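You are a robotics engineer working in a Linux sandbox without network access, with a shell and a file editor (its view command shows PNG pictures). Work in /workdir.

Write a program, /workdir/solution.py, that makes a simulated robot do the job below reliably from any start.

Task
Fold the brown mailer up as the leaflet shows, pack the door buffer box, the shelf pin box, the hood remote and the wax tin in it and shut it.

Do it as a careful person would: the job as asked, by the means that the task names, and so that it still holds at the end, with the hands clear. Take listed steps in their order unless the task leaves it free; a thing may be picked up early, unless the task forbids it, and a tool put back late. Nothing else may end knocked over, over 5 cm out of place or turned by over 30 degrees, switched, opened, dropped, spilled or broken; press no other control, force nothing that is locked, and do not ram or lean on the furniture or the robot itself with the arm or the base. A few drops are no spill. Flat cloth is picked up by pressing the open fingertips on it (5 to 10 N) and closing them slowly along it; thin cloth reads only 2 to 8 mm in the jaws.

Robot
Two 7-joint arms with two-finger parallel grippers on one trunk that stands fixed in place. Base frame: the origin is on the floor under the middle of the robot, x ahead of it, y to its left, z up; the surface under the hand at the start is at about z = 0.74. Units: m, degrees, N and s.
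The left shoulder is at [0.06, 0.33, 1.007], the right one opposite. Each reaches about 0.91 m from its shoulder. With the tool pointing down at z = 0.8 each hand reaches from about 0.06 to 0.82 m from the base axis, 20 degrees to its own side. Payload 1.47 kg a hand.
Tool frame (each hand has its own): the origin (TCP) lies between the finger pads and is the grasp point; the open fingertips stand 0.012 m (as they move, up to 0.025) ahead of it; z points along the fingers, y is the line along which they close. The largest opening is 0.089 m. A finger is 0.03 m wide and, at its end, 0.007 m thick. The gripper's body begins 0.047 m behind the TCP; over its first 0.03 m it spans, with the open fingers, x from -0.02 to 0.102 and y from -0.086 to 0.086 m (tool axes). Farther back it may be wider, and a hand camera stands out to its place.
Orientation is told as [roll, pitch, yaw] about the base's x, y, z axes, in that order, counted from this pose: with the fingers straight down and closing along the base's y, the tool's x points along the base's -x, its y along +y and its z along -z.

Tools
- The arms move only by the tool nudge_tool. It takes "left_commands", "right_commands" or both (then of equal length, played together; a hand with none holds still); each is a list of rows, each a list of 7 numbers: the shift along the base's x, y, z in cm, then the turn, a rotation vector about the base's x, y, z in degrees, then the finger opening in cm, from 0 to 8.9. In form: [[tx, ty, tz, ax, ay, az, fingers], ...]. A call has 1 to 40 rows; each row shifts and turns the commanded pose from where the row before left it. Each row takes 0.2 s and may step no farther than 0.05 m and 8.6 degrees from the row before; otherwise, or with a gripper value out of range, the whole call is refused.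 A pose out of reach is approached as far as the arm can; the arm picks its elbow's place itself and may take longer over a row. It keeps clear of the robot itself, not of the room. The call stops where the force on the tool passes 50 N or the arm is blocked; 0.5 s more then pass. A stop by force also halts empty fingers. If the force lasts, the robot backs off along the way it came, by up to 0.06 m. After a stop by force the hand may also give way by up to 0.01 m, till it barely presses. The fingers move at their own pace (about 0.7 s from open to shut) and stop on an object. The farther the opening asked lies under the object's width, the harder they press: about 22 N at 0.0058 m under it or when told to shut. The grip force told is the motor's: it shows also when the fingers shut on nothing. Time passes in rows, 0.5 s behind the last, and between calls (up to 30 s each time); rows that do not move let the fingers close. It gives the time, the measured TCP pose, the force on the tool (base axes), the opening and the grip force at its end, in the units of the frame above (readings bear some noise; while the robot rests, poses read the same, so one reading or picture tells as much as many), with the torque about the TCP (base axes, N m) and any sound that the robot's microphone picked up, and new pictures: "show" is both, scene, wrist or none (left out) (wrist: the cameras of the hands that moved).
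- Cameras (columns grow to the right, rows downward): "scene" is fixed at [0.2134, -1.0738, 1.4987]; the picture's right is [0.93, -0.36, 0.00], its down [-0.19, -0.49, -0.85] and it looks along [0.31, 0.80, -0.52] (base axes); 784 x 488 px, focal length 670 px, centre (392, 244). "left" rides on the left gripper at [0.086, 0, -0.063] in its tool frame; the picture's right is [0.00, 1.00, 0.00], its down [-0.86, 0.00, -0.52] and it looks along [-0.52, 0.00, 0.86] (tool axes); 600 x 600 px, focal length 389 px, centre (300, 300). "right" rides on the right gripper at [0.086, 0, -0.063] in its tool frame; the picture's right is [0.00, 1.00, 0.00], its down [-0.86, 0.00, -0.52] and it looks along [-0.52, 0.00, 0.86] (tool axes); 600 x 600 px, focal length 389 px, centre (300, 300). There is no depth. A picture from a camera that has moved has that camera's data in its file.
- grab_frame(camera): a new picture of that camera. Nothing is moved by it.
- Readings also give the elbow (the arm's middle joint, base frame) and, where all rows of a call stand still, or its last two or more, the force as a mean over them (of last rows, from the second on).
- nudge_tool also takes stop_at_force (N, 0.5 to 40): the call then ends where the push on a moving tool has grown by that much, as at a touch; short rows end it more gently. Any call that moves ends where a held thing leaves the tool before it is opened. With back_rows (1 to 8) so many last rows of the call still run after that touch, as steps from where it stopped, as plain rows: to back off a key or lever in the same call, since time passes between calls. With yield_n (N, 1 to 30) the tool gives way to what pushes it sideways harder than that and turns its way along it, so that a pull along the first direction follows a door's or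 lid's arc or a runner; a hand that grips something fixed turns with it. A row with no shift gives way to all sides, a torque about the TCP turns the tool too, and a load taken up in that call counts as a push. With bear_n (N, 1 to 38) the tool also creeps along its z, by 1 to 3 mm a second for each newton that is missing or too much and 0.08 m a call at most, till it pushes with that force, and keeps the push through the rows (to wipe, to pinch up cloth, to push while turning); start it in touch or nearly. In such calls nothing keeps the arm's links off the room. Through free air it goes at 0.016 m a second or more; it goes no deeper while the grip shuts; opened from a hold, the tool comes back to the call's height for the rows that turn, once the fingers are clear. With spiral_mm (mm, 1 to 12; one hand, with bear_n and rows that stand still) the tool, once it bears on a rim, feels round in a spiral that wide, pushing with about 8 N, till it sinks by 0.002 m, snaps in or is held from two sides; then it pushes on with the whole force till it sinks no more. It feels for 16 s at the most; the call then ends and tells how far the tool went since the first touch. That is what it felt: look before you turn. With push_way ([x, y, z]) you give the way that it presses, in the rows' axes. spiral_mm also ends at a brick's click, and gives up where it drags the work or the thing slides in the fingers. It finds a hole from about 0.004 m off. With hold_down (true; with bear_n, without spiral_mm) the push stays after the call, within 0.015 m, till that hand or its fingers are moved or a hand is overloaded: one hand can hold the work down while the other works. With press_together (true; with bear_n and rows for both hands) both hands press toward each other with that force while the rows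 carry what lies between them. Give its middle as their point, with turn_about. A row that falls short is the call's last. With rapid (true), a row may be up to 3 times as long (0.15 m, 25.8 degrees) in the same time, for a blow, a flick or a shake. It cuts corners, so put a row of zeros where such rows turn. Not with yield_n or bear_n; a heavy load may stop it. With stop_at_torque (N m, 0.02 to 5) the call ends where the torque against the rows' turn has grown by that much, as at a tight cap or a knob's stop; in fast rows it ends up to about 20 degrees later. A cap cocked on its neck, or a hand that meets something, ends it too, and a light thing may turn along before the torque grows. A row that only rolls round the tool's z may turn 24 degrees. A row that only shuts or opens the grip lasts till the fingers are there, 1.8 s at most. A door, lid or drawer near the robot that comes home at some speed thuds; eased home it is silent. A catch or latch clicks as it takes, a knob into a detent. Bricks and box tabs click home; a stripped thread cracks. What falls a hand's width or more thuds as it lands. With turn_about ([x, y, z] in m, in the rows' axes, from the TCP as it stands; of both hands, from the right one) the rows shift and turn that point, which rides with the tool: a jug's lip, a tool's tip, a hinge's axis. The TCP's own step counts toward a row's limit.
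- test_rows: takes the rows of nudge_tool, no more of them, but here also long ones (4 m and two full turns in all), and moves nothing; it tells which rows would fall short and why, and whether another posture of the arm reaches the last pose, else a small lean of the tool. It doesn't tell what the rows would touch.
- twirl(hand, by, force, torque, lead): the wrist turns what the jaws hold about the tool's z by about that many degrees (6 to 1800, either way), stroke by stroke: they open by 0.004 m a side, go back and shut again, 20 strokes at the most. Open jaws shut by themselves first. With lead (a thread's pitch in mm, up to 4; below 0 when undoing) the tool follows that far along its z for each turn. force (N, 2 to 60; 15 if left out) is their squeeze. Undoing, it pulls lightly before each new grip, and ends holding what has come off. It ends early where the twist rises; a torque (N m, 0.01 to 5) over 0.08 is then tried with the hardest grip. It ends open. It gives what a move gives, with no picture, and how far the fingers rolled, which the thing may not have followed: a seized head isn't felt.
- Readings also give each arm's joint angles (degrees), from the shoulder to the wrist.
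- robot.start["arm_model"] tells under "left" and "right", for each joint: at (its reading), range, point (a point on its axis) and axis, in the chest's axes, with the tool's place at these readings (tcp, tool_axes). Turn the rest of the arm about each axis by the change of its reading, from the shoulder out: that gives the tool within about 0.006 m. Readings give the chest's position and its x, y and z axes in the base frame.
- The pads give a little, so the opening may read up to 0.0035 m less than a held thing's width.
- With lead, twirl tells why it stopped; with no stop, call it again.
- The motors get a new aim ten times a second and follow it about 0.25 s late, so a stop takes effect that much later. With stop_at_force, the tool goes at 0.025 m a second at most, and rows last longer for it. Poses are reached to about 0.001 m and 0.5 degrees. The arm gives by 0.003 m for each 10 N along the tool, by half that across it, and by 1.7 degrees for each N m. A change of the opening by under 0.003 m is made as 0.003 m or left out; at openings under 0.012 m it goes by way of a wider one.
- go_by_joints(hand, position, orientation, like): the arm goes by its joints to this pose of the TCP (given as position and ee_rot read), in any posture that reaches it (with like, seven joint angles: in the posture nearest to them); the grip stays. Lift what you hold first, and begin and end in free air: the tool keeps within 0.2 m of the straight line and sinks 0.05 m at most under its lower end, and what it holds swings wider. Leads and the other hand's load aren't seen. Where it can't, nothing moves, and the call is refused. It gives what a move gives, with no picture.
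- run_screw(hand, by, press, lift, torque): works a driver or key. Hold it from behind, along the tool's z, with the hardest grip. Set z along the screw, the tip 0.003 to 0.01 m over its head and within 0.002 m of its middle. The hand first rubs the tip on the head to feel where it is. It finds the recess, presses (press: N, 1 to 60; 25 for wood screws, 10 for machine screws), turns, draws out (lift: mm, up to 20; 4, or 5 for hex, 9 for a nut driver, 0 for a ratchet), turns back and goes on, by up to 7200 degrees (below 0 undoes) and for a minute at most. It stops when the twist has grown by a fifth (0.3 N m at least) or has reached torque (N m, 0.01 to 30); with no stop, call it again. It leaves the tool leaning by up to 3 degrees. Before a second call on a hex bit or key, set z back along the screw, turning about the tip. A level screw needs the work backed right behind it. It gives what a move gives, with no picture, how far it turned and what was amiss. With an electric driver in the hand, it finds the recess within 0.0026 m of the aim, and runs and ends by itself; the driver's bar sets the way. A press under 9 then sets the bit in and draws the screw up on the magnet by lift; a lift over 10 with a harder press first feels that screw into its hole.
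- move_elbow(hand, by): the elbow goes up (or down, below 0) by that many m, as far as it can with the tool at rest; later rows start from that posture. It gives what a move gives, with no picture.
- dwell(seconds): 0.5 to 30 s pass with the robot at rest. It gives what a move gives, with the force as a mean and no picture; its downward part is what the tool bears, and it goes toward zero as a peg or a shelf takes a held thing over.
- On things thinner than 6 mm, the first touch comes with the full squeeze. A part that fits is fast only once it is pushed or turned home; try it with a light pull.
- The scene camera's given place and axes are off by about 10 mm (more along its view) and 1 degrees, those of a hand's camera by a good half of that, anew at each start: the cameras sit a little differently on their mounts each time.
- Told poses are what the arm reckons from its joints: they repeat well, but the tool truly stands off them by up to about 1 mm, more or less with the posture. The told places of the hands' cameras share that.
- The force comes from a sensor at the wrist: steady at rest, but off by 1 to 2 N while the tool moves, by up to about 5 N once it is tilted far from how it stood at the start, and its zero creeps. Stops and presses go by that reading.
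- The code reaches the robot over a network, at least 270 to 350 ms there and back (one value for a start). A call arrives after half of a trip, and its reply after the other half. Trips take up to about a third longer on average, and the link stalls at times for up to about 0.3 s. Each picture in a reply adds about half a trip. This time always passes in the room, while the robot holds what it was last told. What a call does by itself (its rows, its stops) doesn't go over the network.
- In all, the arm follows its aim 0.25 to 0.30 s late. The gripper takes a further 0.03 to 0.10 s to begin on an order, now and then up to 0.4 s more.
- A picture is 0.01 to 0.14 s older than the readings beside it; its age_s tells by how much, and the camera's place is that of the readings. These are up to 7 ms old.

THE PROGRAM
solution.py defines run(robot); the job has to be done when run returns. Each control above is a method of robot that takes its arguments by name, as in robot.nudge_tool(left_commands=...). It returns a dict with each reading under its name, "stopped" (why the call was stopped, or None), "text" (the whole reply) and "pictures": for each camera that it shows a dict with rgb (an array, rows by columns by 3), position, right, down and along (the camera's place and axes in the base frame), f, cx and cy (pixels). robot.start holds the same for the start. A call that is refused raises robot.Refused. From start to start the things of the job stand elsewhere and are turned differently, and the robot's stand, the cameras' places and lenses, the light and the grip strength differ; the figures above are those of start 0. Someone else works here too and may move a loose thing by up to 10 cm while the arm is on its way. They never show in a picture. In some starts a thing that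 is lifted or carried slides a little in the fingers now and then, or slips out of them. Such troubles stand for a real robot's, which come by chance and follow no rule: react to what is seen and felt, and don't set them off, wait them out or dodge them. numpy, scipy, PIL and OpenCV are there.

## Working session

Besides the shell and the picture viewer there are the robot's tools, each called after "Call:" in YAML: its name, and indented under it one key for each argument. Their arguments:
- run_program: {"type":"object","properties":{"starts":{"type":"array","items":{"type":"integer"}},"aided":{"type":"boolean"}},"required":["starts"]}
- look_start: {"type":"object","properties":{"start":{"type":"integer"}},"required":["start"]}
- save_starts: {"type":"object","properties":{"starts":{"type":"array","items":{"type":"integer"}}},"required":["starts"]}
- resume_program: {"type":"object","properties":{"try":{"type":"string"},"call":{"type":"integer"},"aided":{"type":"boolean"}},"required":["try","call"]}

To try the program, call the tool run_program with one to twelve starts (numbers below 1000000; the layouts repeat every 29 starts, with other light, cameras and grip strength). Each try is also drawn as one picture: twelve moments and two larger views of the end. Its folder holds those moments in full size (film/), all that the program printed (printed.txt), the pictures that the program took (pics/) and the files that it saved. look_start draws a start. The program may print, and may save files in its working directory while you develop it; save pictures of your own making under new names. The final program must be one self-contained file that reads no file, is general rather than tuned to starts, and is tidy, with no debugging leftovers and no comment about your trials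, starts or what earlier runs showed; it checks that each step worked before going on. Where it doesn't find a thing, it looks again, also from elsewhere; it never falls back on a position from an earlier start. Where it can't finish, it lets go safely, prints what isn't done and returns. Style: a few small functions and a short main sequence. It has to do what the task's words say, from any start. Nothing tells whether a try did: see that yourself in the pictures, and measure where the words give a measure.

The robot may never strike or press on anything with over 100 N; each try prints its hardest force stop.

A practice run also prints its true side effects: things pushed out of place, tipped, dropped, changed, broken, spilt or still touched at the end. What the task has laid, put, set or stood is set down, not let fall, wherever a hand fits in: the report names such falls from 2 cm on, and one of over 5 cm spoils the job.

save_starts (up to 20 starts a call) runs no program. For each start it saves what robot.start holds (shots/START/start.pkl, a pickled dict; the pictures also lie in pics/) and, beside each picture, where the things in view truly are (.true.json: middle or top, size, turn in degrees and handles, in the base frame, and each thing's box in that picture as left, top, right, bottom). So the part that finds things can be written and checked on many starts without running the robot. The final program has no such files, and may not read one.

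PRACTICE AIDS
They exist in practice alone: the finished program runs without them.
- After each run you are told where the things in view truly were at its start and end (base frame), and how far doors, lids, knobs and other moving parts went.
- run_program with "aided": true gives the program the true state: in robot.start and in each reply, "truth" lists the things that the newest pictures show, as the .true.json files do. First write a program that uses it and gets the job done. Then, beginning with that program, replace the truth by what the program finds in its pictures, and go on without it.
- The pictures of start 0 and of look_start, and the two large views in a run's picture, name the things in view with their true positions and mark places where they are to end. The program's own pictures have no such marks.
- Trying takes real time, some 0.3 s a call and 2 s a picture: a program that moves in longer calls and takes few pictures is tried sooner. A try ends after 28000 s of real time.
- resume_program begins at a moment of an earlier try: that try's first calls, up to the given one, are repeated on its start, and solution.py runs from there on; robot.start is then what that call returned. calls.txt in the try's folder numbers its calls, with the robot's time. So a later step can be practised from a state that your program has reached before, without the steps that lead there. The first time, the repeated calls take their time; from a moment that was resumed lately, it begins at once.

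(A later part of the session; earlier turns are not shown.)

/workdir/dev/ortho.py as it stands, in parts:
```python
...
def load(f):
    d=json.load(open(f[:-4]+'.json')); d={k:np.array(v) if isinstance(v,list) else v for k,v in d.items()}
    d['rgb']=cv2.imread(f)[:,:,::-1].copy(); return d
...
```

```bash
cd /workdir; ls; ls dev; cat dev/mk.sh; cat dev/lib.py
```

```text
dev
pics
runs
shots
solution.py
start0
all_left.png
all_right.png
all_scene.png
clear.py
e.py
e1.py
e2.py
e3.py
geo.py
hand.py
kin.py
leaf.png
lib.py
mk.sh
mont.py
o2.py
ortho.py
steps.py
summ.py
t.py
v.png
v2.png
#!/bin/bash
cd /workdir; cat dev/lib.py "$@" > solution.py
import numpy as np, cv2, json, pickle
from scipy.spatial.transform import Rotation as Rot
np.set_printoptions(precision=1, suppress=True, linewidth=200)
R0 = np.diag([-1.0, 1.0, -1.0])
L, R_ = 1, -1
NAME = {1: 'left', -1: 'right'}
TABLE = 740.0
def sin(a): return np.sin(np.radians(a))
def cos(a): return np.cos(np.radians(a))
def rot(axis, deg):
    a = np.asarray({'x':(1,0,0),'y':(0,1,0),'z':(0,0,1)}[axis] if isinstance(axis,str) else axis, float)
    return Rot.from_rotvec(a/np.linalg.norm(a)*np.radians(deg)).as_matrix()
def ee(r): return Rot.from_euler('xyz', r, degrees=True).as_matrix() @ R0
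def rpy(R): return Rot.from_matrix(R @ R0).as_euler('xyz', degrees=True).tolist()
def rv(R): return np.degrees(Rot.from_matrix(R).as_rotvec())
def tiplen(w): return np.sqrt(55**2-(w/2-9)**2)-29.9
def att(cam, lean=0, toward=0):
    """tool attitude: camera at azimuth cam, body leaning by lean toward azimuth toward"""
    return rot((-sin(toward), cos(toward), 0), lean) @ rot('z', cam-180) @ R0
class Frame:
    def __init__(s, x, y, yaw, z=TABLE): s.o=np.array([x,y,z],float); s.yaw=yaw; s.R=rot('z',yaw)
    def P(s, p): return s.o+s.R@np.asarray(p,float)
    def inv(s, p): return s.R.T@(np.asarray(p)-s.o)
    def pose(s, p, A, w=0, finger=None):
        """TCP pose that puts the fingertips' middle (or the pad edge of the finger lying in direction `finger`) at p"""
        off=np.array([0,0,tiplen(w)])
        if finger is not None:
            off[1]=w/2*np.sign(A[:,1]@np.asarray(finger,float)); off[0]=-15*np.clip(A[2,0]/0.15,-1,1)
        return s.P(np.asarray(p,float)-A@off), s.R@A, w
    def __repr__(s): return f'F({s.o[0]:.1f},{s.o[1]:.1f},{s.yaw:.1f})'
class Bot:
    def __init__(s, robot):
        s.r = robot; s.last = robot.start; s.cmd = {}; s.truth=robot.start.get('truth')
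        for h in (1,-1): s.cmd[h] = [*s.meas(h), min(s.width(h),89)]
    def get(s,h,k): return np.array(s.last[NAME[h]+'_'+k])
    def meas(s, h): return s.get(h,'position')*1000, ee(s.get(h,'ee_rot'))
    def width(s,h): return float(s.get(h,'width'))*1000
    def force(s,h): return s.get(h,'contact_force')
    def tip(s,h):
        p,R=s.meas(h); return p+R[:,2]*tiplen(s.width(h))
    def sync(s, h): s.cmd[h][:2] = s.meas(h)
    def shifted(s,h,d,w=None): return s.cmd[h][0]+np.asarray(d,float), s.cmd[h][1], s.cmd[h][2] if w is None else w
    def dense(s, h, way, step, turn):
        p,R,w = s.cmd[h]; out=[]
        for q,Q,v in way:
            q = p if q is None else np.asarray(q,float); Q = R if Q is None else Q; v = w if v is None else v
            r = rv(Q@R.T); n = max(1,int(np.ceil(max(np.linalg.norm(q-p)/step, np.linalg.norm(r)/turn)-1e-6)))
            for i in range(1,n+1):
                out.append((p+(q-p)*i/n, Rot.from_rotvec(np.radians(r)*i/n).as_matrix()@R, w+(v-w)*i/n))
            p,R,w=q,Q,v
        return out
    def go(s, ways, step=35, turn=7.0, quiet=False, **kw):
        D = {h:s.dense(h,w,step,turn) for h,w in ways.items()}
        n = max(map(len,D.values()))
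        for h in D: D[h] += [D[h][-1]]*(n-len(D[h]))
        for i in range(0,n,40):
            args={}
            for h in D:
                rows=[]; p,R,w = s.cmd[h]
                for q,Q,v in D[h][i:i+40]:
                    rows.append([*((q-p)/10).tolist(), *rv(Q@R.T).tolist(), float(np.clip(v/10,0,8.9))]); p,R,w=q,Q,v
                s.cmd[h]=[p,R,w]; args[NAME[h]+'_commands']=rows
            s.last = s.r.nudge_tool(**args, **kw)
            s.extra(kw)
            for h in D:
                p,R=s.meas(h); e=np.linalg.norm(p-s.cmd[h][0]); a=np.linalg.norm(rv(R@s.cmd[h][1].T))
                if (e>5+np.linalg.norm(s.force(h)) or a>4) and not s.last['stopped'] and 'bear_n' not in kw and not quiet: print('OFF',NAME[h],round(e,1),round(a,1),s.get(h,'joint angles')); s.sync(h)
            if s.last['stopped'] or 'bear_n' in kw or 'yield_n' in kw:
                for h in D: s.sync(h)
            if s.last['stopped']: break
        return s.last
    def mv(s,h,*way,**kw): return s.go({h:list(way)},**kw)
    def extra(s,kw={}):
        for l in s.last['text'].split('\n'):
            if l and not l.startswith(('t:','left_','right_','chest','pictures')) and 'joints allow' not in l and 'changed by as much' not in l: print('  >',l[:220])
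    def jump(s,h,pose,like=None):
        kw={} if like is None else dict(like=list(map(float,like)))
        if abs(s.cmd[h][2]-pose[2])>1: s.mv(h,(None,None,pose[2]))
        s.last=s.r.go_by_joints(hand=NAME[h],position=(pose[0]/1000).tolist(),orientation=rpy(pose[1]),**kw); s.extra(); s.sync(h)
    def rep(s,F,tag='',hands=(1,-1),q=False):
        print(tag,*[f"|{NAME[h][0]} {F.inv(s.tip(h))} F{F.R.T@s.force(h)} w{s.width(h):.0f}"+(f" q{s.get(h,'joint angles').round().astype(int)}" if q else '') for h in hands])
    def pic(s,cam):
        r=s.r.grab_frame(camera=NAME.get(cam,cam)); s.truth=r.get('truth'); ('heard' in r['text']) and print(r['text']); return r['pictures'][NAME.get(cam,cam)]
    def ang(s,cams=('scene',),tag='',only=None):
        T={}
        for c in cams: s.pic(c); T.update(things(s.truth))
        a={''.join(w[0] for w in k.split())+('i' if k.endswith('wing') else ''):round(t['now']) for k,t in T.items() if 'now' in t}
        m=T.get('brown mailer')
        for k,t in T.items():
            if k.endswith(' ear') and m and k.split()[1][0]+'w' not in a:
                ax=np.array(t['axis']); ax=ax*np.sign(ax[2]+1e-9); a[k.split()[1][0]+'w']=round(np.degrees(np.arctan2(ax[2],(tframe(T).R.T@ax)[0]*(1 if 'back' in k else -1)))) if ax[2]>.1 else 0
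        print(tag,' '.join(f'{k}={v}' for k,v in sorted(a.items()) if (v and not only) or (only and k in only)), m and (tframe(T),m['tilt'],m['centre'][2])); s.T=T; return a
def things(tr):
    if isinstance(tr,dict) and 'things' not in tr: return tr
    tr = tr['things'] if isinstance(tr,dict) else tr
    return {t['name'].replace('brown mailer ',''):t for t in tr}
def tframe(tr):
    T=things(tr); m=T['brown mailer']; yaw=m['yaw']+90
    for a,b_ in (('left inner wall','right inner wall'),('left outer wall','right outer wall')):
        if a in T and b_ in T and abs(T['left outer wall']['now'] if 'left outer wall' in T else 0)<999:
            d=np.array(T[a]['pivot'])-np.array(T[b_]['pivot']); yaw=np.degrees(np.arctan2(d[1],d[0]))-90; break
    return Frame(m['centre'][0]*1000,m['centre'][1]*1000,(yaw+180)%360-180)
```

```bash
cd /workdir; cat dev/steps.py; cat dev/e.py; tail -5 runs/042_start9/calls.txt; ls runs
```

```text
SHOULDER = lambda h: np.array([60.0, 330.0*h, 1007.0])
def like(j7): return [45, 25, -20, 115, 15, 40, j7]
def touch(b, h, F, p, A, w=0, finger=None):
    """lower the hand from 8 mm over p till it touches; gives the height of the touch"""
    p=np.asarray(p,float)
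    b.mv(h, F.pose(p+[0,0,6],A,w,finger))
    b.mv(h, F.pose(p-[0,0,8],A,w,finger), step=1.5, stop_at_force=2.5)
    return F.inv(b.tip(h))[2]
def bear(b, hands, force):
    ways={}
    for h in hands:
        out=(b.cmd[h][0]-SHOULDER(h))*[1,1,0]; out/=np.linalg.norm(out)
        ways[h]=[b.shifted(h,-0.33*force*out*k) for k in (0,0.2,0.5,0.75,0.9,1,1,1,1,1)]
    b.go(ways,bear_n=force,hold_down=True,push_way=[0,0,-1])
    b.held={**getattr(b,'held',{}),**{h:force for h in hands}}
def hold(b,h,F,p,A,w,force):
    touch(b,h,F,p,A,w); bear(b,(h,),force)
def unhold(b,hands,up=40):
    goal={h:(b.meas(h)[0]+[0,0,up],None,b.cmd[h][2]) for h in hands}
    ways={}
    for h in hands:
        out=(b.cmd[h][0]-SHOULDER(h))*[1,1,0]; out/=np.linalg.norm(out); f=max(b.force(h)[2],0)
        ways[h]=[b.shifted(h,(0.33*f*out+UP*f/1.5)*k) for k in (0.25,0.5,0.75,1,1)]
    b.go(ways,quiet=True); b.rep(Frame(0,0,0),'eased',hands)
    for h in hands: b.sync(h)
    for i in range(3):
        b.go({h:[goal[h]] for h in hands},step=12)
        if not b.last['stopped'] and all(np.linalg.norm(b.meas(h)[0]-goal[h][0])<3 for h in hands): break
        print('  unhold again',[b.meas(h)[0]-goal[h][0] for h in hands])
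        for h in hands: b.sync(h)
def drag(b,F,G):
    b.go({h:[F.pose((0,h*110,20),att(h*90))] for h in (1,-1)})
    for h in (1,-1): touch(b,h,F,(0,h*110,3),att(h*90))
    b.go({h:[(G.P(F.inv(b.cmd[h][0])),G.R@F.R.T@b.cmd[h][1],None)] for h in (1,-1)},step=5,bear_n=8); b.rep(G,'moved')
    unhold(b,(1,-1),60)
def azi(a): return np.array([cos(a),sin(a),0.0])
I=np.interp
UP=np.array([0,0,1.0])
def leaning(cam,vec): return att(cam,np.linalg.norm(vec),np.degrees(np.arctan2(vec[1],vec[0])))
def catch(b,h,F,e,n,A,N):
    """pad against the card's edge e with outward normal n; gives the commanded pad point"""
    touch(b,h,F,e+7*n,A,60,n)
    z=max(b.meas(h)[0][2]-F.pose(e,A,60,n)[0][2]-1.5,-4)
    p=e-2*n+[0,0,z]
    b.mv(h,F.pose(e+7*n+[0,0,z],A,60,n))
    for i in range(5):
        b.mv(h,F.pose(p,A,60,n),step=1.5)
        f=F.R.T@b.force(h); got=f@n-0.6*f[2]
        if got>N-1: break
        p=p-n*np.clip((N-got)*0.8,2,5)
    print('catch',i,p-e,f,F.R.T@(b.meas(h)[0]-F.pose(e,A,60,n)[0]))
    return p
def pry(b,h,F,edge,r,o,n,A,N,stops,step=4):
    """lift a flat panel by friction on its cut edge"""
    e=np.array([*edge,0.0]); hinge=e-r*o; axis=np.cross(o,UP)
    p=catch(b,h,F,e,n,A,N); pre=(e-p)@n; a0=0
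    for a1 in stops:
        way=[F.pose(hinge+rot(axis,a)@(r*o-pre*n)+UP*I(a,[0,20],[p[2],0.5]),A,60,n) for a in np.linspace(a0,a1,int((a1-a0)*r/57.3/step)+2)[1:]]
        b.mv(h,*way); f=rot(axis,-a1)@F.R.T@b.force(h); print(' pry',a1,round(pre,1),f)
        if f@n<1.5: return a0
        pre+=np.clip(0.7*(N-f@n),-2,3); a0=a1
    b.mv(h,F.pose(hinge+rot(axis,a1-4)@((r+10)*o),A,60,n),step=6)
    return a1
def back_push(F,angs,gap=None):
    res=[]
    for a in angs:
        A=leaning(-90,[I(a,[15,35],[8,0]),-I(a,[60,130],[20,8])]); pre=I(a,[8,12,30,45],[0,3,3,0]) if gap is None else -gap; d=max(a,90); e=I(a,[8,25],[17,22])
        p=np.array([59+167*cos(a)-e*cos(d)-pre,-120,167*sin(a)-e*sin(d)+1.5])
        res.append(F.pose(p,A,76,(1,0,0)))
    return res
def against(F,p,n,A):
    """closed fingertips beside the card's mid-plane point p, just touching it from the side n"""
    return F.pose(p+n*(1.5+15*abs(A[:,0]@n)+7*abs(A[:,1]@n)),A)
def front_push(F,angs,v,gap=None):
    res=[]
    for a in angs:
        l=I(a,[20,120],[5,14]); A=leaning(-90,[-l,-I(a,[40,120],[0,12])])
        rad=np.array([-cos(a),0,sin(a)]); n=np.array([-sin(a),0,-cos(a)]); H=np.array([-59,v,1.5]); pre=I(a,[0,4,20,45],[0,1,1,0]) if gap is None else -gap
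        if a<90-l: res.append(F.pose(H+62*rad+1.5*n+A[:,2]*I(a,[0,60],[10,13])+7*np.array([-cos(l),0,-sin(l)])+[pre,0,0],A))
        else: res.append(against(F,H+I(a,[78,130],[49,46])*rad,n,A))
    return res
def ear_push(F,s,end,angs,wall=78,gap=0):
    res=[]; K=[20,45,70,90,115,140,165]; W=rot('y',end*(90-wall))
    for a in angs:
        rad=W@np.array([-end*sin(a),s*cos(a),0]); n=np.array([end*cos(a),s*sin(a),0]); H=np.array([59*end,95*s,1.5])
        if end>0:
            A=att(s*I(a,K,[0,30,60,85,90,90,90]),I(a,K,[45,42,36,24,16,16,22]),s*I(a,K,[90,112,120,125,150,180,180])); z=I(a,[20,70],[20,14])
            res.append(against(F,H+z*W[:,2]+40*rad+gap*n,W@n,A))
        else:
            p=H+I(a,[80,100],[56,18])*W[:,2]+I(a,[40,80,125,150],[38,34,34,38])*rad+(16.5+gap)*n
            res.append(F.pose((*p[:2],25),att(-s*max(a,0))))
    return res
def side_pose(F,s,inner,outer,z): return F.pose((-8,s*(98.3+(inner+outer)/2),z),att(180),outer-inner)
def side_push(F,s,angs,gap=0):
    """one finger leads the inner wall round by these angles, the other closes on the outer wall"""
    res=[]
    for a in angs:
        outer=I(a,[22,67,94,136],[0,14,45,90]); top=outer+I(a,[22,67,136,228],[0,10,8,90])
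        crease=63.1*azi(outer)[:2]+6.7*azi(top)[:2]+[0,1.5]; r=60.4 if a<90 else I(a,[180,181,240],[44,37,44])
        d,z=crease+r*azi(a)[:2]+1.5*azi(a-90)[:2]
        d+=gap+(7 if a<=180 else 0); z-=16.4 if a<90 else 0
        res.append(side_pose(F,s,d,d+I(a,[120,180],[40,60]) if a<=180 else I(a,[180,195,220],[20,16,1.5]),z))
    return res
def span(a,b,d=6): return np.linspace(a,b,int(abs(b-a)/d)+2)
def raised(pose,dz): return pose[0]+UP*dz,pose[1],pose[2]
def at_z(pose,z): return np.array([*pose[0][:2],TABLE+z]),pose[1],pose[2]
def flap_hold(b,h,F):
    A=att(h*90,12,h*90); b.mv(h,at_z(b.cmd[h],max(130,b.cmd[h][0][2]-TABLE)),at_z(F.pose((0,h*203,3),A,76),130)); hold(b,h,F,(0,h*203,6),A,76,24)
def ears(b,F,s,wb,wf):
    p0=ear_push(F,s,1,[-15],wb,8)[0]; p1=(p0[0]+F.R@[10,s*70,60],p0[1],0)
    b.mv(s,at_z(b.cmd[s],max(b.cmd[s][0][2]-TABLE,110)),at_z(p1,110),p1,p0); b.rep(F,'be0',(s,),q=True)
    b.mv(s,*ear_push(F,s,1,span(-15,162,5),wb)); b.rep(F,'be',(s,),q=True)
    b.mv(s,*ear_push(F,s,1,span(150,70,8),wb)); b.mv(s,b.shifted(s,(0,s*40,60)))
    p0=ear_push(F,s,-1,[0],wf,14)[0]
    b.mv(s,at_z(b.cmd[s],110),at_z(p0,110),p0); b.rep(F,'fe0',(s,),q=True)
    b.mv(s,*ear_push(F,s,-1,span(0,162,5),wf)); b.rep(F,'fe',(s,),q=True)
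    b.mv(s,*ear_push(F,s,-1,span(150,70,8),wf)); b.mv(s,b.shifted(s,(0,s*20,90)));  b.ang((1,-1))
def ear_draw(b,h,F):
    A=att(h*90); b.mv(h,at_z(b.cmd[h],100),F.pose((0,h*100,90),A,80))
    z=touch(b,h,F,(0,h*100,68),A,80); print('ear top',z)
    way=[F.pose((0,h*I(t,[60,90],[100,97]),50.6*sin(t)+44*cos(t)-I(t,[60,70],[0.5,1.5])),A,2*(52+50.6*cos(t)-44*sin(t))) for t in span(63,87,3)]
    b.mv(h,*way); b.rep(F,'drawn',q=True)
def flap_point(outer,top,wall,r):
    """(outward, up) of the point on the inner wall's back r from its crease; angles from the table"""
    return (63.1*azi(outer)+6.7*azi(top)+r*azi(wall)+1.5*azi(wall-90))[:2]+[0,1.5]
def shut_pose(F,s,d,z): return side_pose(F,s,d+7,d+7,z)
def side_raise(F,s,angs,gap=0):
    res=[]
    for a in angs:
        outer=I(a,[22,67,94,136],[0,14,45,92]); d,z=flap_point(outer,outer+I(a,[22,67],[0,10]),a,60.4 if a<90 else 44)
        res.append(shut_pose(F,s,d+gap,z-(16.4 if a<90 else 0)))
    return res
def astride(F,s,d,z,w,lean=0): return F.pose((-8,s*(98.3+d),z),att(180,lean,s*90),w,(0,-s,0))
def side_roll(F,s,angs):
    res=[]
    for a in angs:
        d,z=flap_point(90,I(a,[185,215],[155,180]),a,I(a,[185,215,245],[37,44,55])); res.append(astride(F,s,d,z,2-d,I(a,[185,215],[13,0])))
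    return res
def roll_of(b,h,F):
    x=F.R.T@b.cmd[h][1][:,0]; return (-h*np.degrees(np.arctan2(x[1],x[0]))+145)%360-145
def park(b,F,cams,w=None):
    """hands up and out beside the box, then their cameras swung to these azimuths"""
    ways={}
    for h in cams:
        m=roll_of(b,h,F); z=max(b.cmd[h][0][2]-TABLE,130)
        ways[h]=[at_z(b.cmd[h],z),(F.P((-50,h*245,z)),F.R@att(-h*m),None),(F.P((-50,h*245,130)),None,w)]
    b.go(ways)
    b.go({h:[(None,F.R@att(-h*m),None) for m in span(roll_of(b,h,F),(-h*c+145)%360-145,20)] for h,c in cams.items()},turn=22)
def pressed(b,h,pose,depth):
    out=(pose[0]-SHOULDER(h))*[1,1,0]; return pose[0]-UP*depth-0.45*depth*out/np.linalg.norm(out),pose[1],pose[2]
def fold_side(b,F,s,first):
    AH=att(-s*90,24,-s*90); n=azi(s*90); AP=att(180,6,s*90); H=(0,-s*35,6); k='rl'[s>0]; only=(k+'ow',k+'wt',k+'iw','fw','bw')
    park(b,F,{s:180,-s:-s*90})
    b.go({-s:[F.pose((*H[:2],110),AH,30),F.pose((*H[:2],30),AH,30)],s:[F.pose((0,s*240,100),AP,60,n),F.pose((0,s*240,40),AP,60,n)]})
    hold(b,-s,F,H,AH,30,24); b.rep(F,'held',q=True)
    a=pry(b,s,F,(0,s*228.5),63,n,n,AP,7.5,(15,30,45,62),3); b.ang((1,-1),only=only)
    if a<60: return False
    p0=side_raise(F,s,[22],10)[0]
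    b.mv(s,at_z(p0,b.cmd[s][0][2]-TABLE),p0)
    b.mv(s,*side_raise(F,s,span(22,136,4)),step=12); b.rep(F,'raised',(s,)); b.ang((1,-1),only=only)
    b.mv(s,shut_pose(F,s,90,100),shut_pose(F,s,90,79)); unhold(b,(-s,),90)
    if first: ear_draw(b,-s,F)
    else: b.mv(-s,F.pose((0,-s*95,90),att(-s*90))); hold(b,-s,F,(0,-s*95,66),att(-s*90),0,10)
    b.mv(s,*[shut_pose(F,s,d,z) for d,z in ((-2,79),(-8,75),(-14,70),(-16,66))],step=5)
    b.mv(s,pressed(b,s,shut_pose(F,s,-19,66),11),step=3); b.rep(F,'ironed'); b.ang((1,-1),only=only)
    b.mv(s,shut_pose(F,s,-15,65),step=6)
    b.mv(s,astride(F,s,-30,70,70),astride(F,s,-30,69,70,13),*side_roll(F,s,span(185,245,6)),step=6,turn=4); b.rep(F,245); b.ang((1,-1),only=only)
    b.mv(s,astride(F,s,-18,14.5,20),astride(F,s,-12,14.5,14),astride(F,s,-3,14.5,0),step=3); b.mv(s,(None,None,0)); b.rep(F,'squeezed'); b.ang((1,-1),only=only)
    b.mv(s,(None,None,24)); b.mv(s,b.shifted(s,(0,0,70)),shut_pose(F,s,-10,80),shut_pose(F,s,-10,67))
    b.mv(s,pressed(b,s,shut_pose(F,s,-10,66),18),step=4); b.rep(F,'pressed'); b.mv(s,shut_pose(F,s,-10,68),shut_pose(F,s,-10,110),step=8)
    unhold(b,(-s,),50); b.ang((1,-1))
def run(robot):
    b=Bot(robot); F=Frame(513,-1,-0.3)
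    for s in (-1,1):
        A=att(s*90); P=lambda z:F.pose((0,s*95,z),A)
        b.mv(s,P(130),P(75),P(67))
        for d in (6,12,16,20,24):
            b.mv(s,pressed(b,s,P(66),d),step=4); b.rep(F,d,(s,)); b.ang((s,),only=('rwt','riw','lwt','liw','fw','bw'))
        b.mv(s,P(68),P(130),step=8); b.ang((1,-1)); park(b,F,{s:s*90})
    print(robot.grab_frame(camera='scene')['text'])
332 580.6 s grab_frame
333 581.1 s grab_frame
334 583.7 s nudge_tool
335 585.0 s nudge_tool
336 585.4 s grab_frame
002_start1
004_start0
005_start9
006_start9
007_start9
008_start9
009_start9
010_start9
011_start9
012_start9
013_start9
014_start9
015_start9
016_start9
017_start9
018_start9
019_start9
020_start9
021_start9
022_start9
023_start9
024_start9
025_start9
026_start9
027_start9
028_start9
029_start9
030_start9
031_start9
032_start9
033_start9
034_start9
035_start9
036_start9
037_start9
038_start9
039_start9
040_start9
041_start9
042_start9
```

```bash
cd /workdir; ls runs/042_start9 runs/042_start9/pics | tail -40; cat runs/042_start9/printed.txt | tail -8; cat dev/clear.py; cat dev/mont.py; nproc; free -g
```

```text
calls.txt
film
film.png
pics
printed.txt
solution.py

runs/042_start9/pics:
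363_scene.json
363_scene.png
366_right.json
366_right.png
368_right.json
368_right.png
370_right.json
370_right.png
372_right.json
372_right.png
374_right.json
374_right.png
376_left.json
376_left.png
377_right.json
377_right.png
382_left.json
382_left.png
384_left.json
384_left.png
386_left.json
386_left.png
388_left.json
388_left.png
391_left.json
391_left.png
393_left.json
393_left.png
394_right.json
394_right.png
397_scene.json
397_scene.png
16 |l [ 0.  94.3 65.4] F[-0.7 -0.3 21.6] w0
 bw=89 fw=89 liw=91 lwt=89 (F(513.0,-1.0,0.0), 0, 0.742)
20 |l [ 0.1 93.8 65.3] F[ 0.  -0.6 27.3] w0
 bw=89 fw=89 liw=90 lwt=91 (F(513.0,-1.0,0.0), 0, 0.741)
24 |l [ 0.2 93.8 65.2] F[-0.6 -0.7 33.2] w0
 bw=89 fw=89 liw=88 lwt=92 (F(513.0,-1.0,0.0), 0, 0.742)
 bw=89 fw=89 l=-1 lbe=90 lfe=90 liw=88 low=90 lwt=92 rwt=93 (F(512.0,0.0,0.0), 0, 0.741)
taken
import numpy as np, cv2
from scipy.spatial import cKDTree
from lib import *
def mir(P,s): return [(u,s*v) for u,v in P]
PAN={'base':(None,(0,0),(1,0),[(-59,-98.3),(59,-98.3),(59,98.3),(-59,98.3)]),
 'fw':('base',(-59,0),(-1,0),[(-59,-95),(-121,-95),(-121,95),(-59,95)]),
 'bw':('base',(59,0),(1,0),[(59,-95),(122,-95),(122,95),(59,95)]),
 'l':('bw',(122,0),(1,0),[(122,-87),(237,-87),(237,87),(122,87)]),
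 'tf':('l',(237,0),(1,0),[(237,-82.5),(275,-82.5),(289,-77),(295,-62),(295,62),(289,77),(275,82.5),(237,82.5)])}
for n,s in (('l',1),('r',-1)):
    E=[(61,95),(119,95),(117,125),(104,149.5),(61,149.5)]
    PAN[n+'fe']=('fw',(0,s*95),(0,s),mir([(-u,v) for u,v in E],s)); PAN[n+'be']=('bw',(0,s*95),(0,s),mir(E,s))
    PAN[n+'wi']=('l',(0,s*86.5),(0,s),mir([(124,86.5),(128,106),(139,124),(156,137),(175,141.5),(213,141.5),(231,86.5)],s))
    PAN[n+'ow']=('base',(0,s*98.3),(0,s),mir([(-60,98.3),(60,98.3),(60,161.4),(-60,161.4)],s))
    PAN[n+'wt']=(n+'ow',(0,s*161.4),(0,s),mir([(-57,161.4),(57,161.4),(57,168.1),(-57,168.1)],s))
    PAN[n+'iw']=(n+'wt',(0,s*168.1),(0,s),mir([(-56.5,168.1),(56.5,168.1),(53.5,229),(-53.5,229)],s))
def fill(poly,d=2.5):
    P=np.array(poly,'f4'); lo,hi=P.min(0),P.max(0)
    g=[(u,v) for u in np.arange(lo[0],hi[0],d) for v in np.arange(lo[1],hi[1],d) if cv2.pointPolygonTest(P,(float(u),float(v)),False)>=0]
    for a,b in zip(P,np.roll(P,1,0)): g+=list(np.linspace(a,b,int(np.linalg.norm(a-b)/1.5)+2))
    return np.c_[np.array(g),np.full(len(g),1.5)]
PTS={k:fill(v[3]) for k,v in PAN.items()}
def place(ang):
    T={}
    for k,(par,h,o,_) in PAN.items():
        R,t=T[par] if par else (np.eye(3),np.zeros(3)); h=np.array([*h,1.5]); Q=rot(np.cross([*o,0],[0,0,1]),ang.get(k,0))
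        T[k]=(R@Q,t+R@(h-Q@h))
    return T
def panels(ang): return {k:PTS[k]@R.T+t for k,(R,t) in place(ang).items()}
def loft(secs,d=4):
    out=[]
    for (z0,*a),(z1,*b) in zip(secs,secs[1:]):
        for t in np.linspace(0,1,int(abs(z1-z0)/d)+2):
            x0,x1,y0,y1=np.array(a)*(1-t)+np.array(b)*t; z=z0+(z1-z0)*t
            xs=np.linspace(x0,x1,int(abs(x1-x0)/d)+2); ys=np.linspace(y0,y1,int(abs(y1-y0)/d)+2)
            out+=[(x,y,z) for x in xs for y in ys if t in(0,1) or x in(x0,x1) or y in(y0,y1)]
    return np.array(out)
def tube(a,b,r,d=5):
    a,b=np.array(a,float),np.array(b,float); n=(b-a)/np.linalg.norm(b-a); u=np.cross(n,[.3,1,.1]); u/=np.linalg.norm(u); v=np.cross(n,u)
    return np.array([p+r*(u*np.cos(t)+v*np.sin(t)) for p in np.linspace(a,b,int(np.linalg.norm(b-a)/d)+2) for t in np.arange(0,6.28,d/r)])
cam=loft([(-14,-15,15,-16,16),(14,-15,15,-16,16)])@rot('y',-31).T+[89,0,-68]
FIX={'body':np.r_[loft([(-47,-20,20,-46,46),(-77,-24,24,-50,50),(-125,-36,36,-45,45)],6),tube((0,0,-125),(0,0,-270),39,8)],'block':loft([(-85,-59,-35,-16,16),(-127,-59,-35,-16,16)],6),'cam':np.r_[cam,tube((35,0,-122),(85,0,-78),6)]}
from functools import lru_cache
@lru_cache(None)
def hand(w):
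    z=tiplen(w); h=w/2; H=dict(FIX)
    for n,s in (('+',1),('-',-1)):
        H['tip'+n]=loft([(z,-15,15,h,h+7),(z-17,-15,15,h,h+7),(z-25,-15,15,h,h+12)],2.5)*[1,s,1]
        H['fin'+n]=np.r_[loft([(z-25,-15,15,h,h+12),(z-40,-15,15,h,h+20),(z-61,-15,15,h+5,h+34),(z-68,-15,15,h+5,h+33)]),tube((0,h+27,z-61),(0,35,-91),8)]*[1,s,1]
    return H
Z=Frame(0,0,0,0)
def hpts(pose): return {k:P@pose[1].T+pose[0] for k,P in hand(round(pose[2])).items()}
def clear(pose,ang,lim=8,skip=()):
    H=hpts(pose); out={}
    for k,P in panels(ang).items():
        if k in skip: continue
        T=cKDTree(P)
        for n,Q in H.items():
            d=T.query(Q,distance_upper_bound=lim+2)[0].min()-1.5
            if d<lim: out[n+'/'+k]=round(d)
    for n,Q in H.items():
        if Q[:,2].min()<(lim if n[:3]!='tip' else 0)+(18 if n[:3] not in('tip','fin') else 0): out[n+'/z']=round(Q[:,2].min())
    return out
def apart(a,b):
    A=np.vstack(list(hpts(a).values())); B=np.vstack(list(hpts(b).values())); return round(cKDTree(A).query(B[::3])[0].min())
import sys
from PIL import Image, ImageDraw
# mont.py out ncols scale files...
out,n,k=sys.argv[1],int(sys.argv[2]),float(sys.argv[3]); fs=sys.argv[4:]
ims=[Image.open(f).convert('RGB') for f in fs]
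ims=[im.resize((int(im.width*k),int(im.height*k)),Image.LANCZOS) for im in ims]
W=max(i.width for i in ims);H=max(i.height for i in ims)
M=Image.new('RGB',(W*n,H*((len(ims)+n-1)//n)))
for i,im in enumerate(ims):
    ImageDraw.Draw(im).text((3,3),fs[i].split('/')[-1][:-4],fill=(255,255,0)); M.paste(im,((i%n)*W,(i//n)*H))
M.save(out)
2
               total        used        free      shared  buff/cache   available
Mem:               3           0           3           0           0           3
Swap:              0           0           0
```

View /workdir/dev/leaf.png

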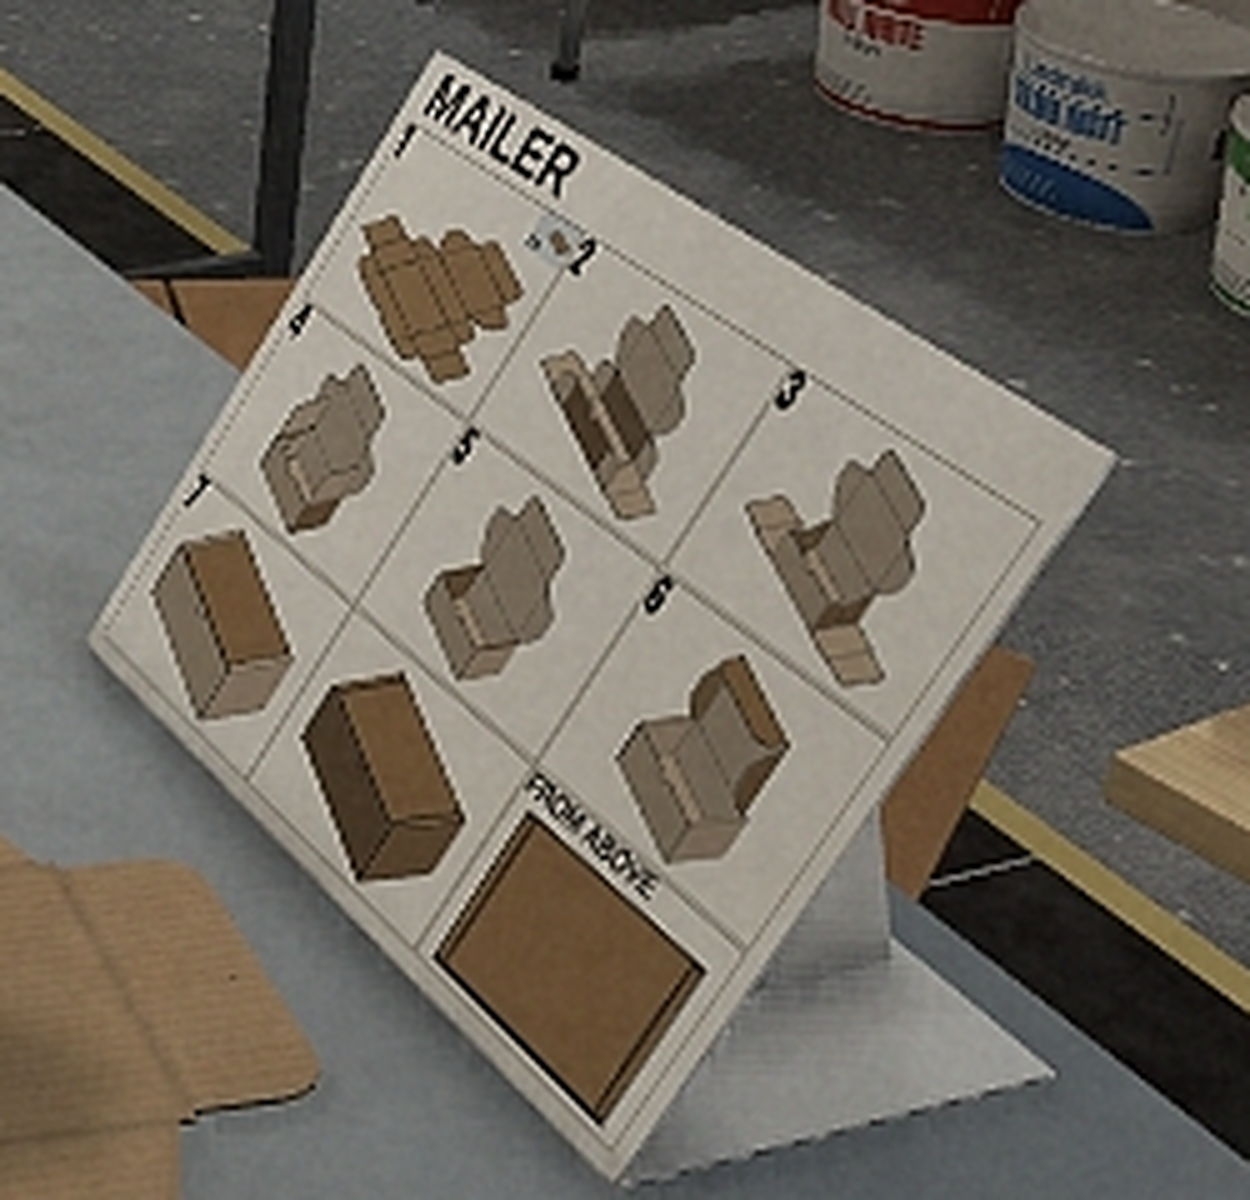

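```bash
cd /workdir; python3 dev/mont.py dev/v.png 2 1 runs/042_start9/pics/397_scene.png runs/042_start9/pics/393_left.png runs/042_start9/pics/394_right.png; cat runs/042_start9/pics/393_left.json | head -50; python3 -c "
import json
d=json.load(open('shots/9/pics/000_scene.true.json'))
print(json.dumps(d)[:5000])"
```

```text
{"position": [0.5144, 0.1796, 0.9579], "right": [1.0, -0.0039, -0.002], "down": [-0.0023, -0.8538, 0.5207], "along": [-0.0037, -0.5207, -0.8538], "f": 389.2, "cx": 300.0, "cy": 300.0, "age_s": 0.119}{"time_s": 0.0, "things": [{"name": "brown mailer", "centre": [0.575, 0.005, 0.741], "size": [0.196, 0.118, 0.003], "yaw": -93.0, "tilt": 0, "foot_top_z": [0.74, 0.743], "box": [364, 250, 438, 334]}, {"name": "door buffer box", "centre": [0.558, -0.285, 0.748], "size": [0.066, 0.044, 0.017], "yaw": -85.0, "tilt": 0, "foot_top_z": [0.74, 0.757], "box": [501, 371, 545, 413]}, {"name": "brown mailer inside", "top": [0.579, 0.005, 0.743], "size": [0.152, 0.091], "yaw": -93.0}, {"name": "shelf pin box", "centre": [0.52, 0.307, 0.749], "size": [0.062, 0.04, 0.018], "yaw": -121.0, "tilt": 0, "foot_top_z": [0.74, 0.758], "box": [291, 211, 314, 239]}, {"name": "hood remote", "centre": [0.719, -0.296, 0.748], "size": [0.036, 0.078, 0.016], "yaw": -163.0, "tilt": 0, "foot_top_z": [0.74, 0.756], "box": [558, 326, 603, 358]}, {"name": "wax tin", "centre": [0.716, 0.243, 0.749], "size": [0.048, 0.048, 0.018], "yaw": 23.0, "tilt": 0, "foot_top_z": [0.74, 0.758], "box": [376, 184, 397, 204]}, {"name": "brown mailer right front ear", "centre": [0.479, -0.111, 0.741], "handles": [[0.482, -0.132, 0.741]], "moves": "turns", "axis": [-1.0, 0.06, 0.0], "pivot": [0.479, -0.085, 0.741], "now": -0.0, "shut_open": [90.0, 0.0], "box": [404, 352, 413, 364]}, {"name": "brown mailer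 right inner wall", "centre": [0.564, -0.194, 0.741], "handles": [[0.562, -0.217, 0.741]], "moves": "turns", "axis": [-1.0, 0.06, 0.0], "pivot": [0.565, -0.163, 0.741], "now": 0.0, "shut_open": [90.0, 0.0]}, {"name": "brown mailer right wall top", "centre": [0.566, -0.16, 0.741], "moves": "turns", "axis": [-1.0, 0.06, 0.0], "pivot": [0.566, -0.156, 0.741], "now": 0.0, "shut_open": [90.0, 0.0]}, {"name": "brown mailer left front ear", "centre": [0.493, 0.131, 0.741], "handles": [[0.498, 0.151, 0.741]], "moves": "turns", "axis": [1.0, -0.06, 0.0], "pivot": [0.49, 0.105, 0.741], "now": -0.0, "shut_open": [90.0, 0.0], "box": [332, 266, 364, 296]}, {"name": "brown mailer right outer wall", "centre": [0.568, -0.125, 0.741], "moves": "turns", "axis": [-1.0, 0.06, 0.0], "pivot": [0.569, -0.093, 0.741], "now": -0.0, "shut_open": [90.0, 0.0]}, {"name": "brown mailer left inner wall", "centre": [0.587, 0.204, 0.741], "handles": [[0.588, 0.227, 0.741]], "moves": "turns", "axis": [1.0, -0.06, 0.0], "pivot": [0.585, 0.173, 0.741], "now": 0.0, "shut_open": [90.0, 0.0], "box": [328, 217, 385, 259]}, {"name": "brown mailer left wall top", "centre": [0.585, 0.169, 0.741], "moves": "turns", "axis": [1.0, -0.06, 0.0], "pivot": [0.585, 0.166, 0.741], "now": 0.0, "shut_open": [90.0, 0.0], "box": [345, 232, 387, 260]}, {"name": "brown mailer left outer wall", "centre": [0.583, 0.135, 0.741], "moves": "turns", "axis": [1.0, -0.06, 0.0], "pivot": [0.581, 0.103, 0.741], "now": -0.0, "shut_open": [90.0, 0.0], "box": [345, 233, 407, 280]}, {"name": "brown mailer right back ear", "centre": [0.657, -0.121, 0.741], "handles": [[0.652, -0.142, 0.741]], "moves": "turns", "axis": [-1.0, 0.06, 0.0], "pivot": [0.661, -0.095, 0.741], "now": 0.0, "shut_open": [90.0, 0.0]}, {"name": "brown mailer front wall",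 "centre": [0.485, 0.01, 0.741], "moves": "turns", "axis": [0.06, 1.0, 0.0], "pivot": [0.516, 0.008, 0.741], "now": 0.0, "shut_open": [90.0, 0.0], "box": [341, 281, 421, 360]}]}
```

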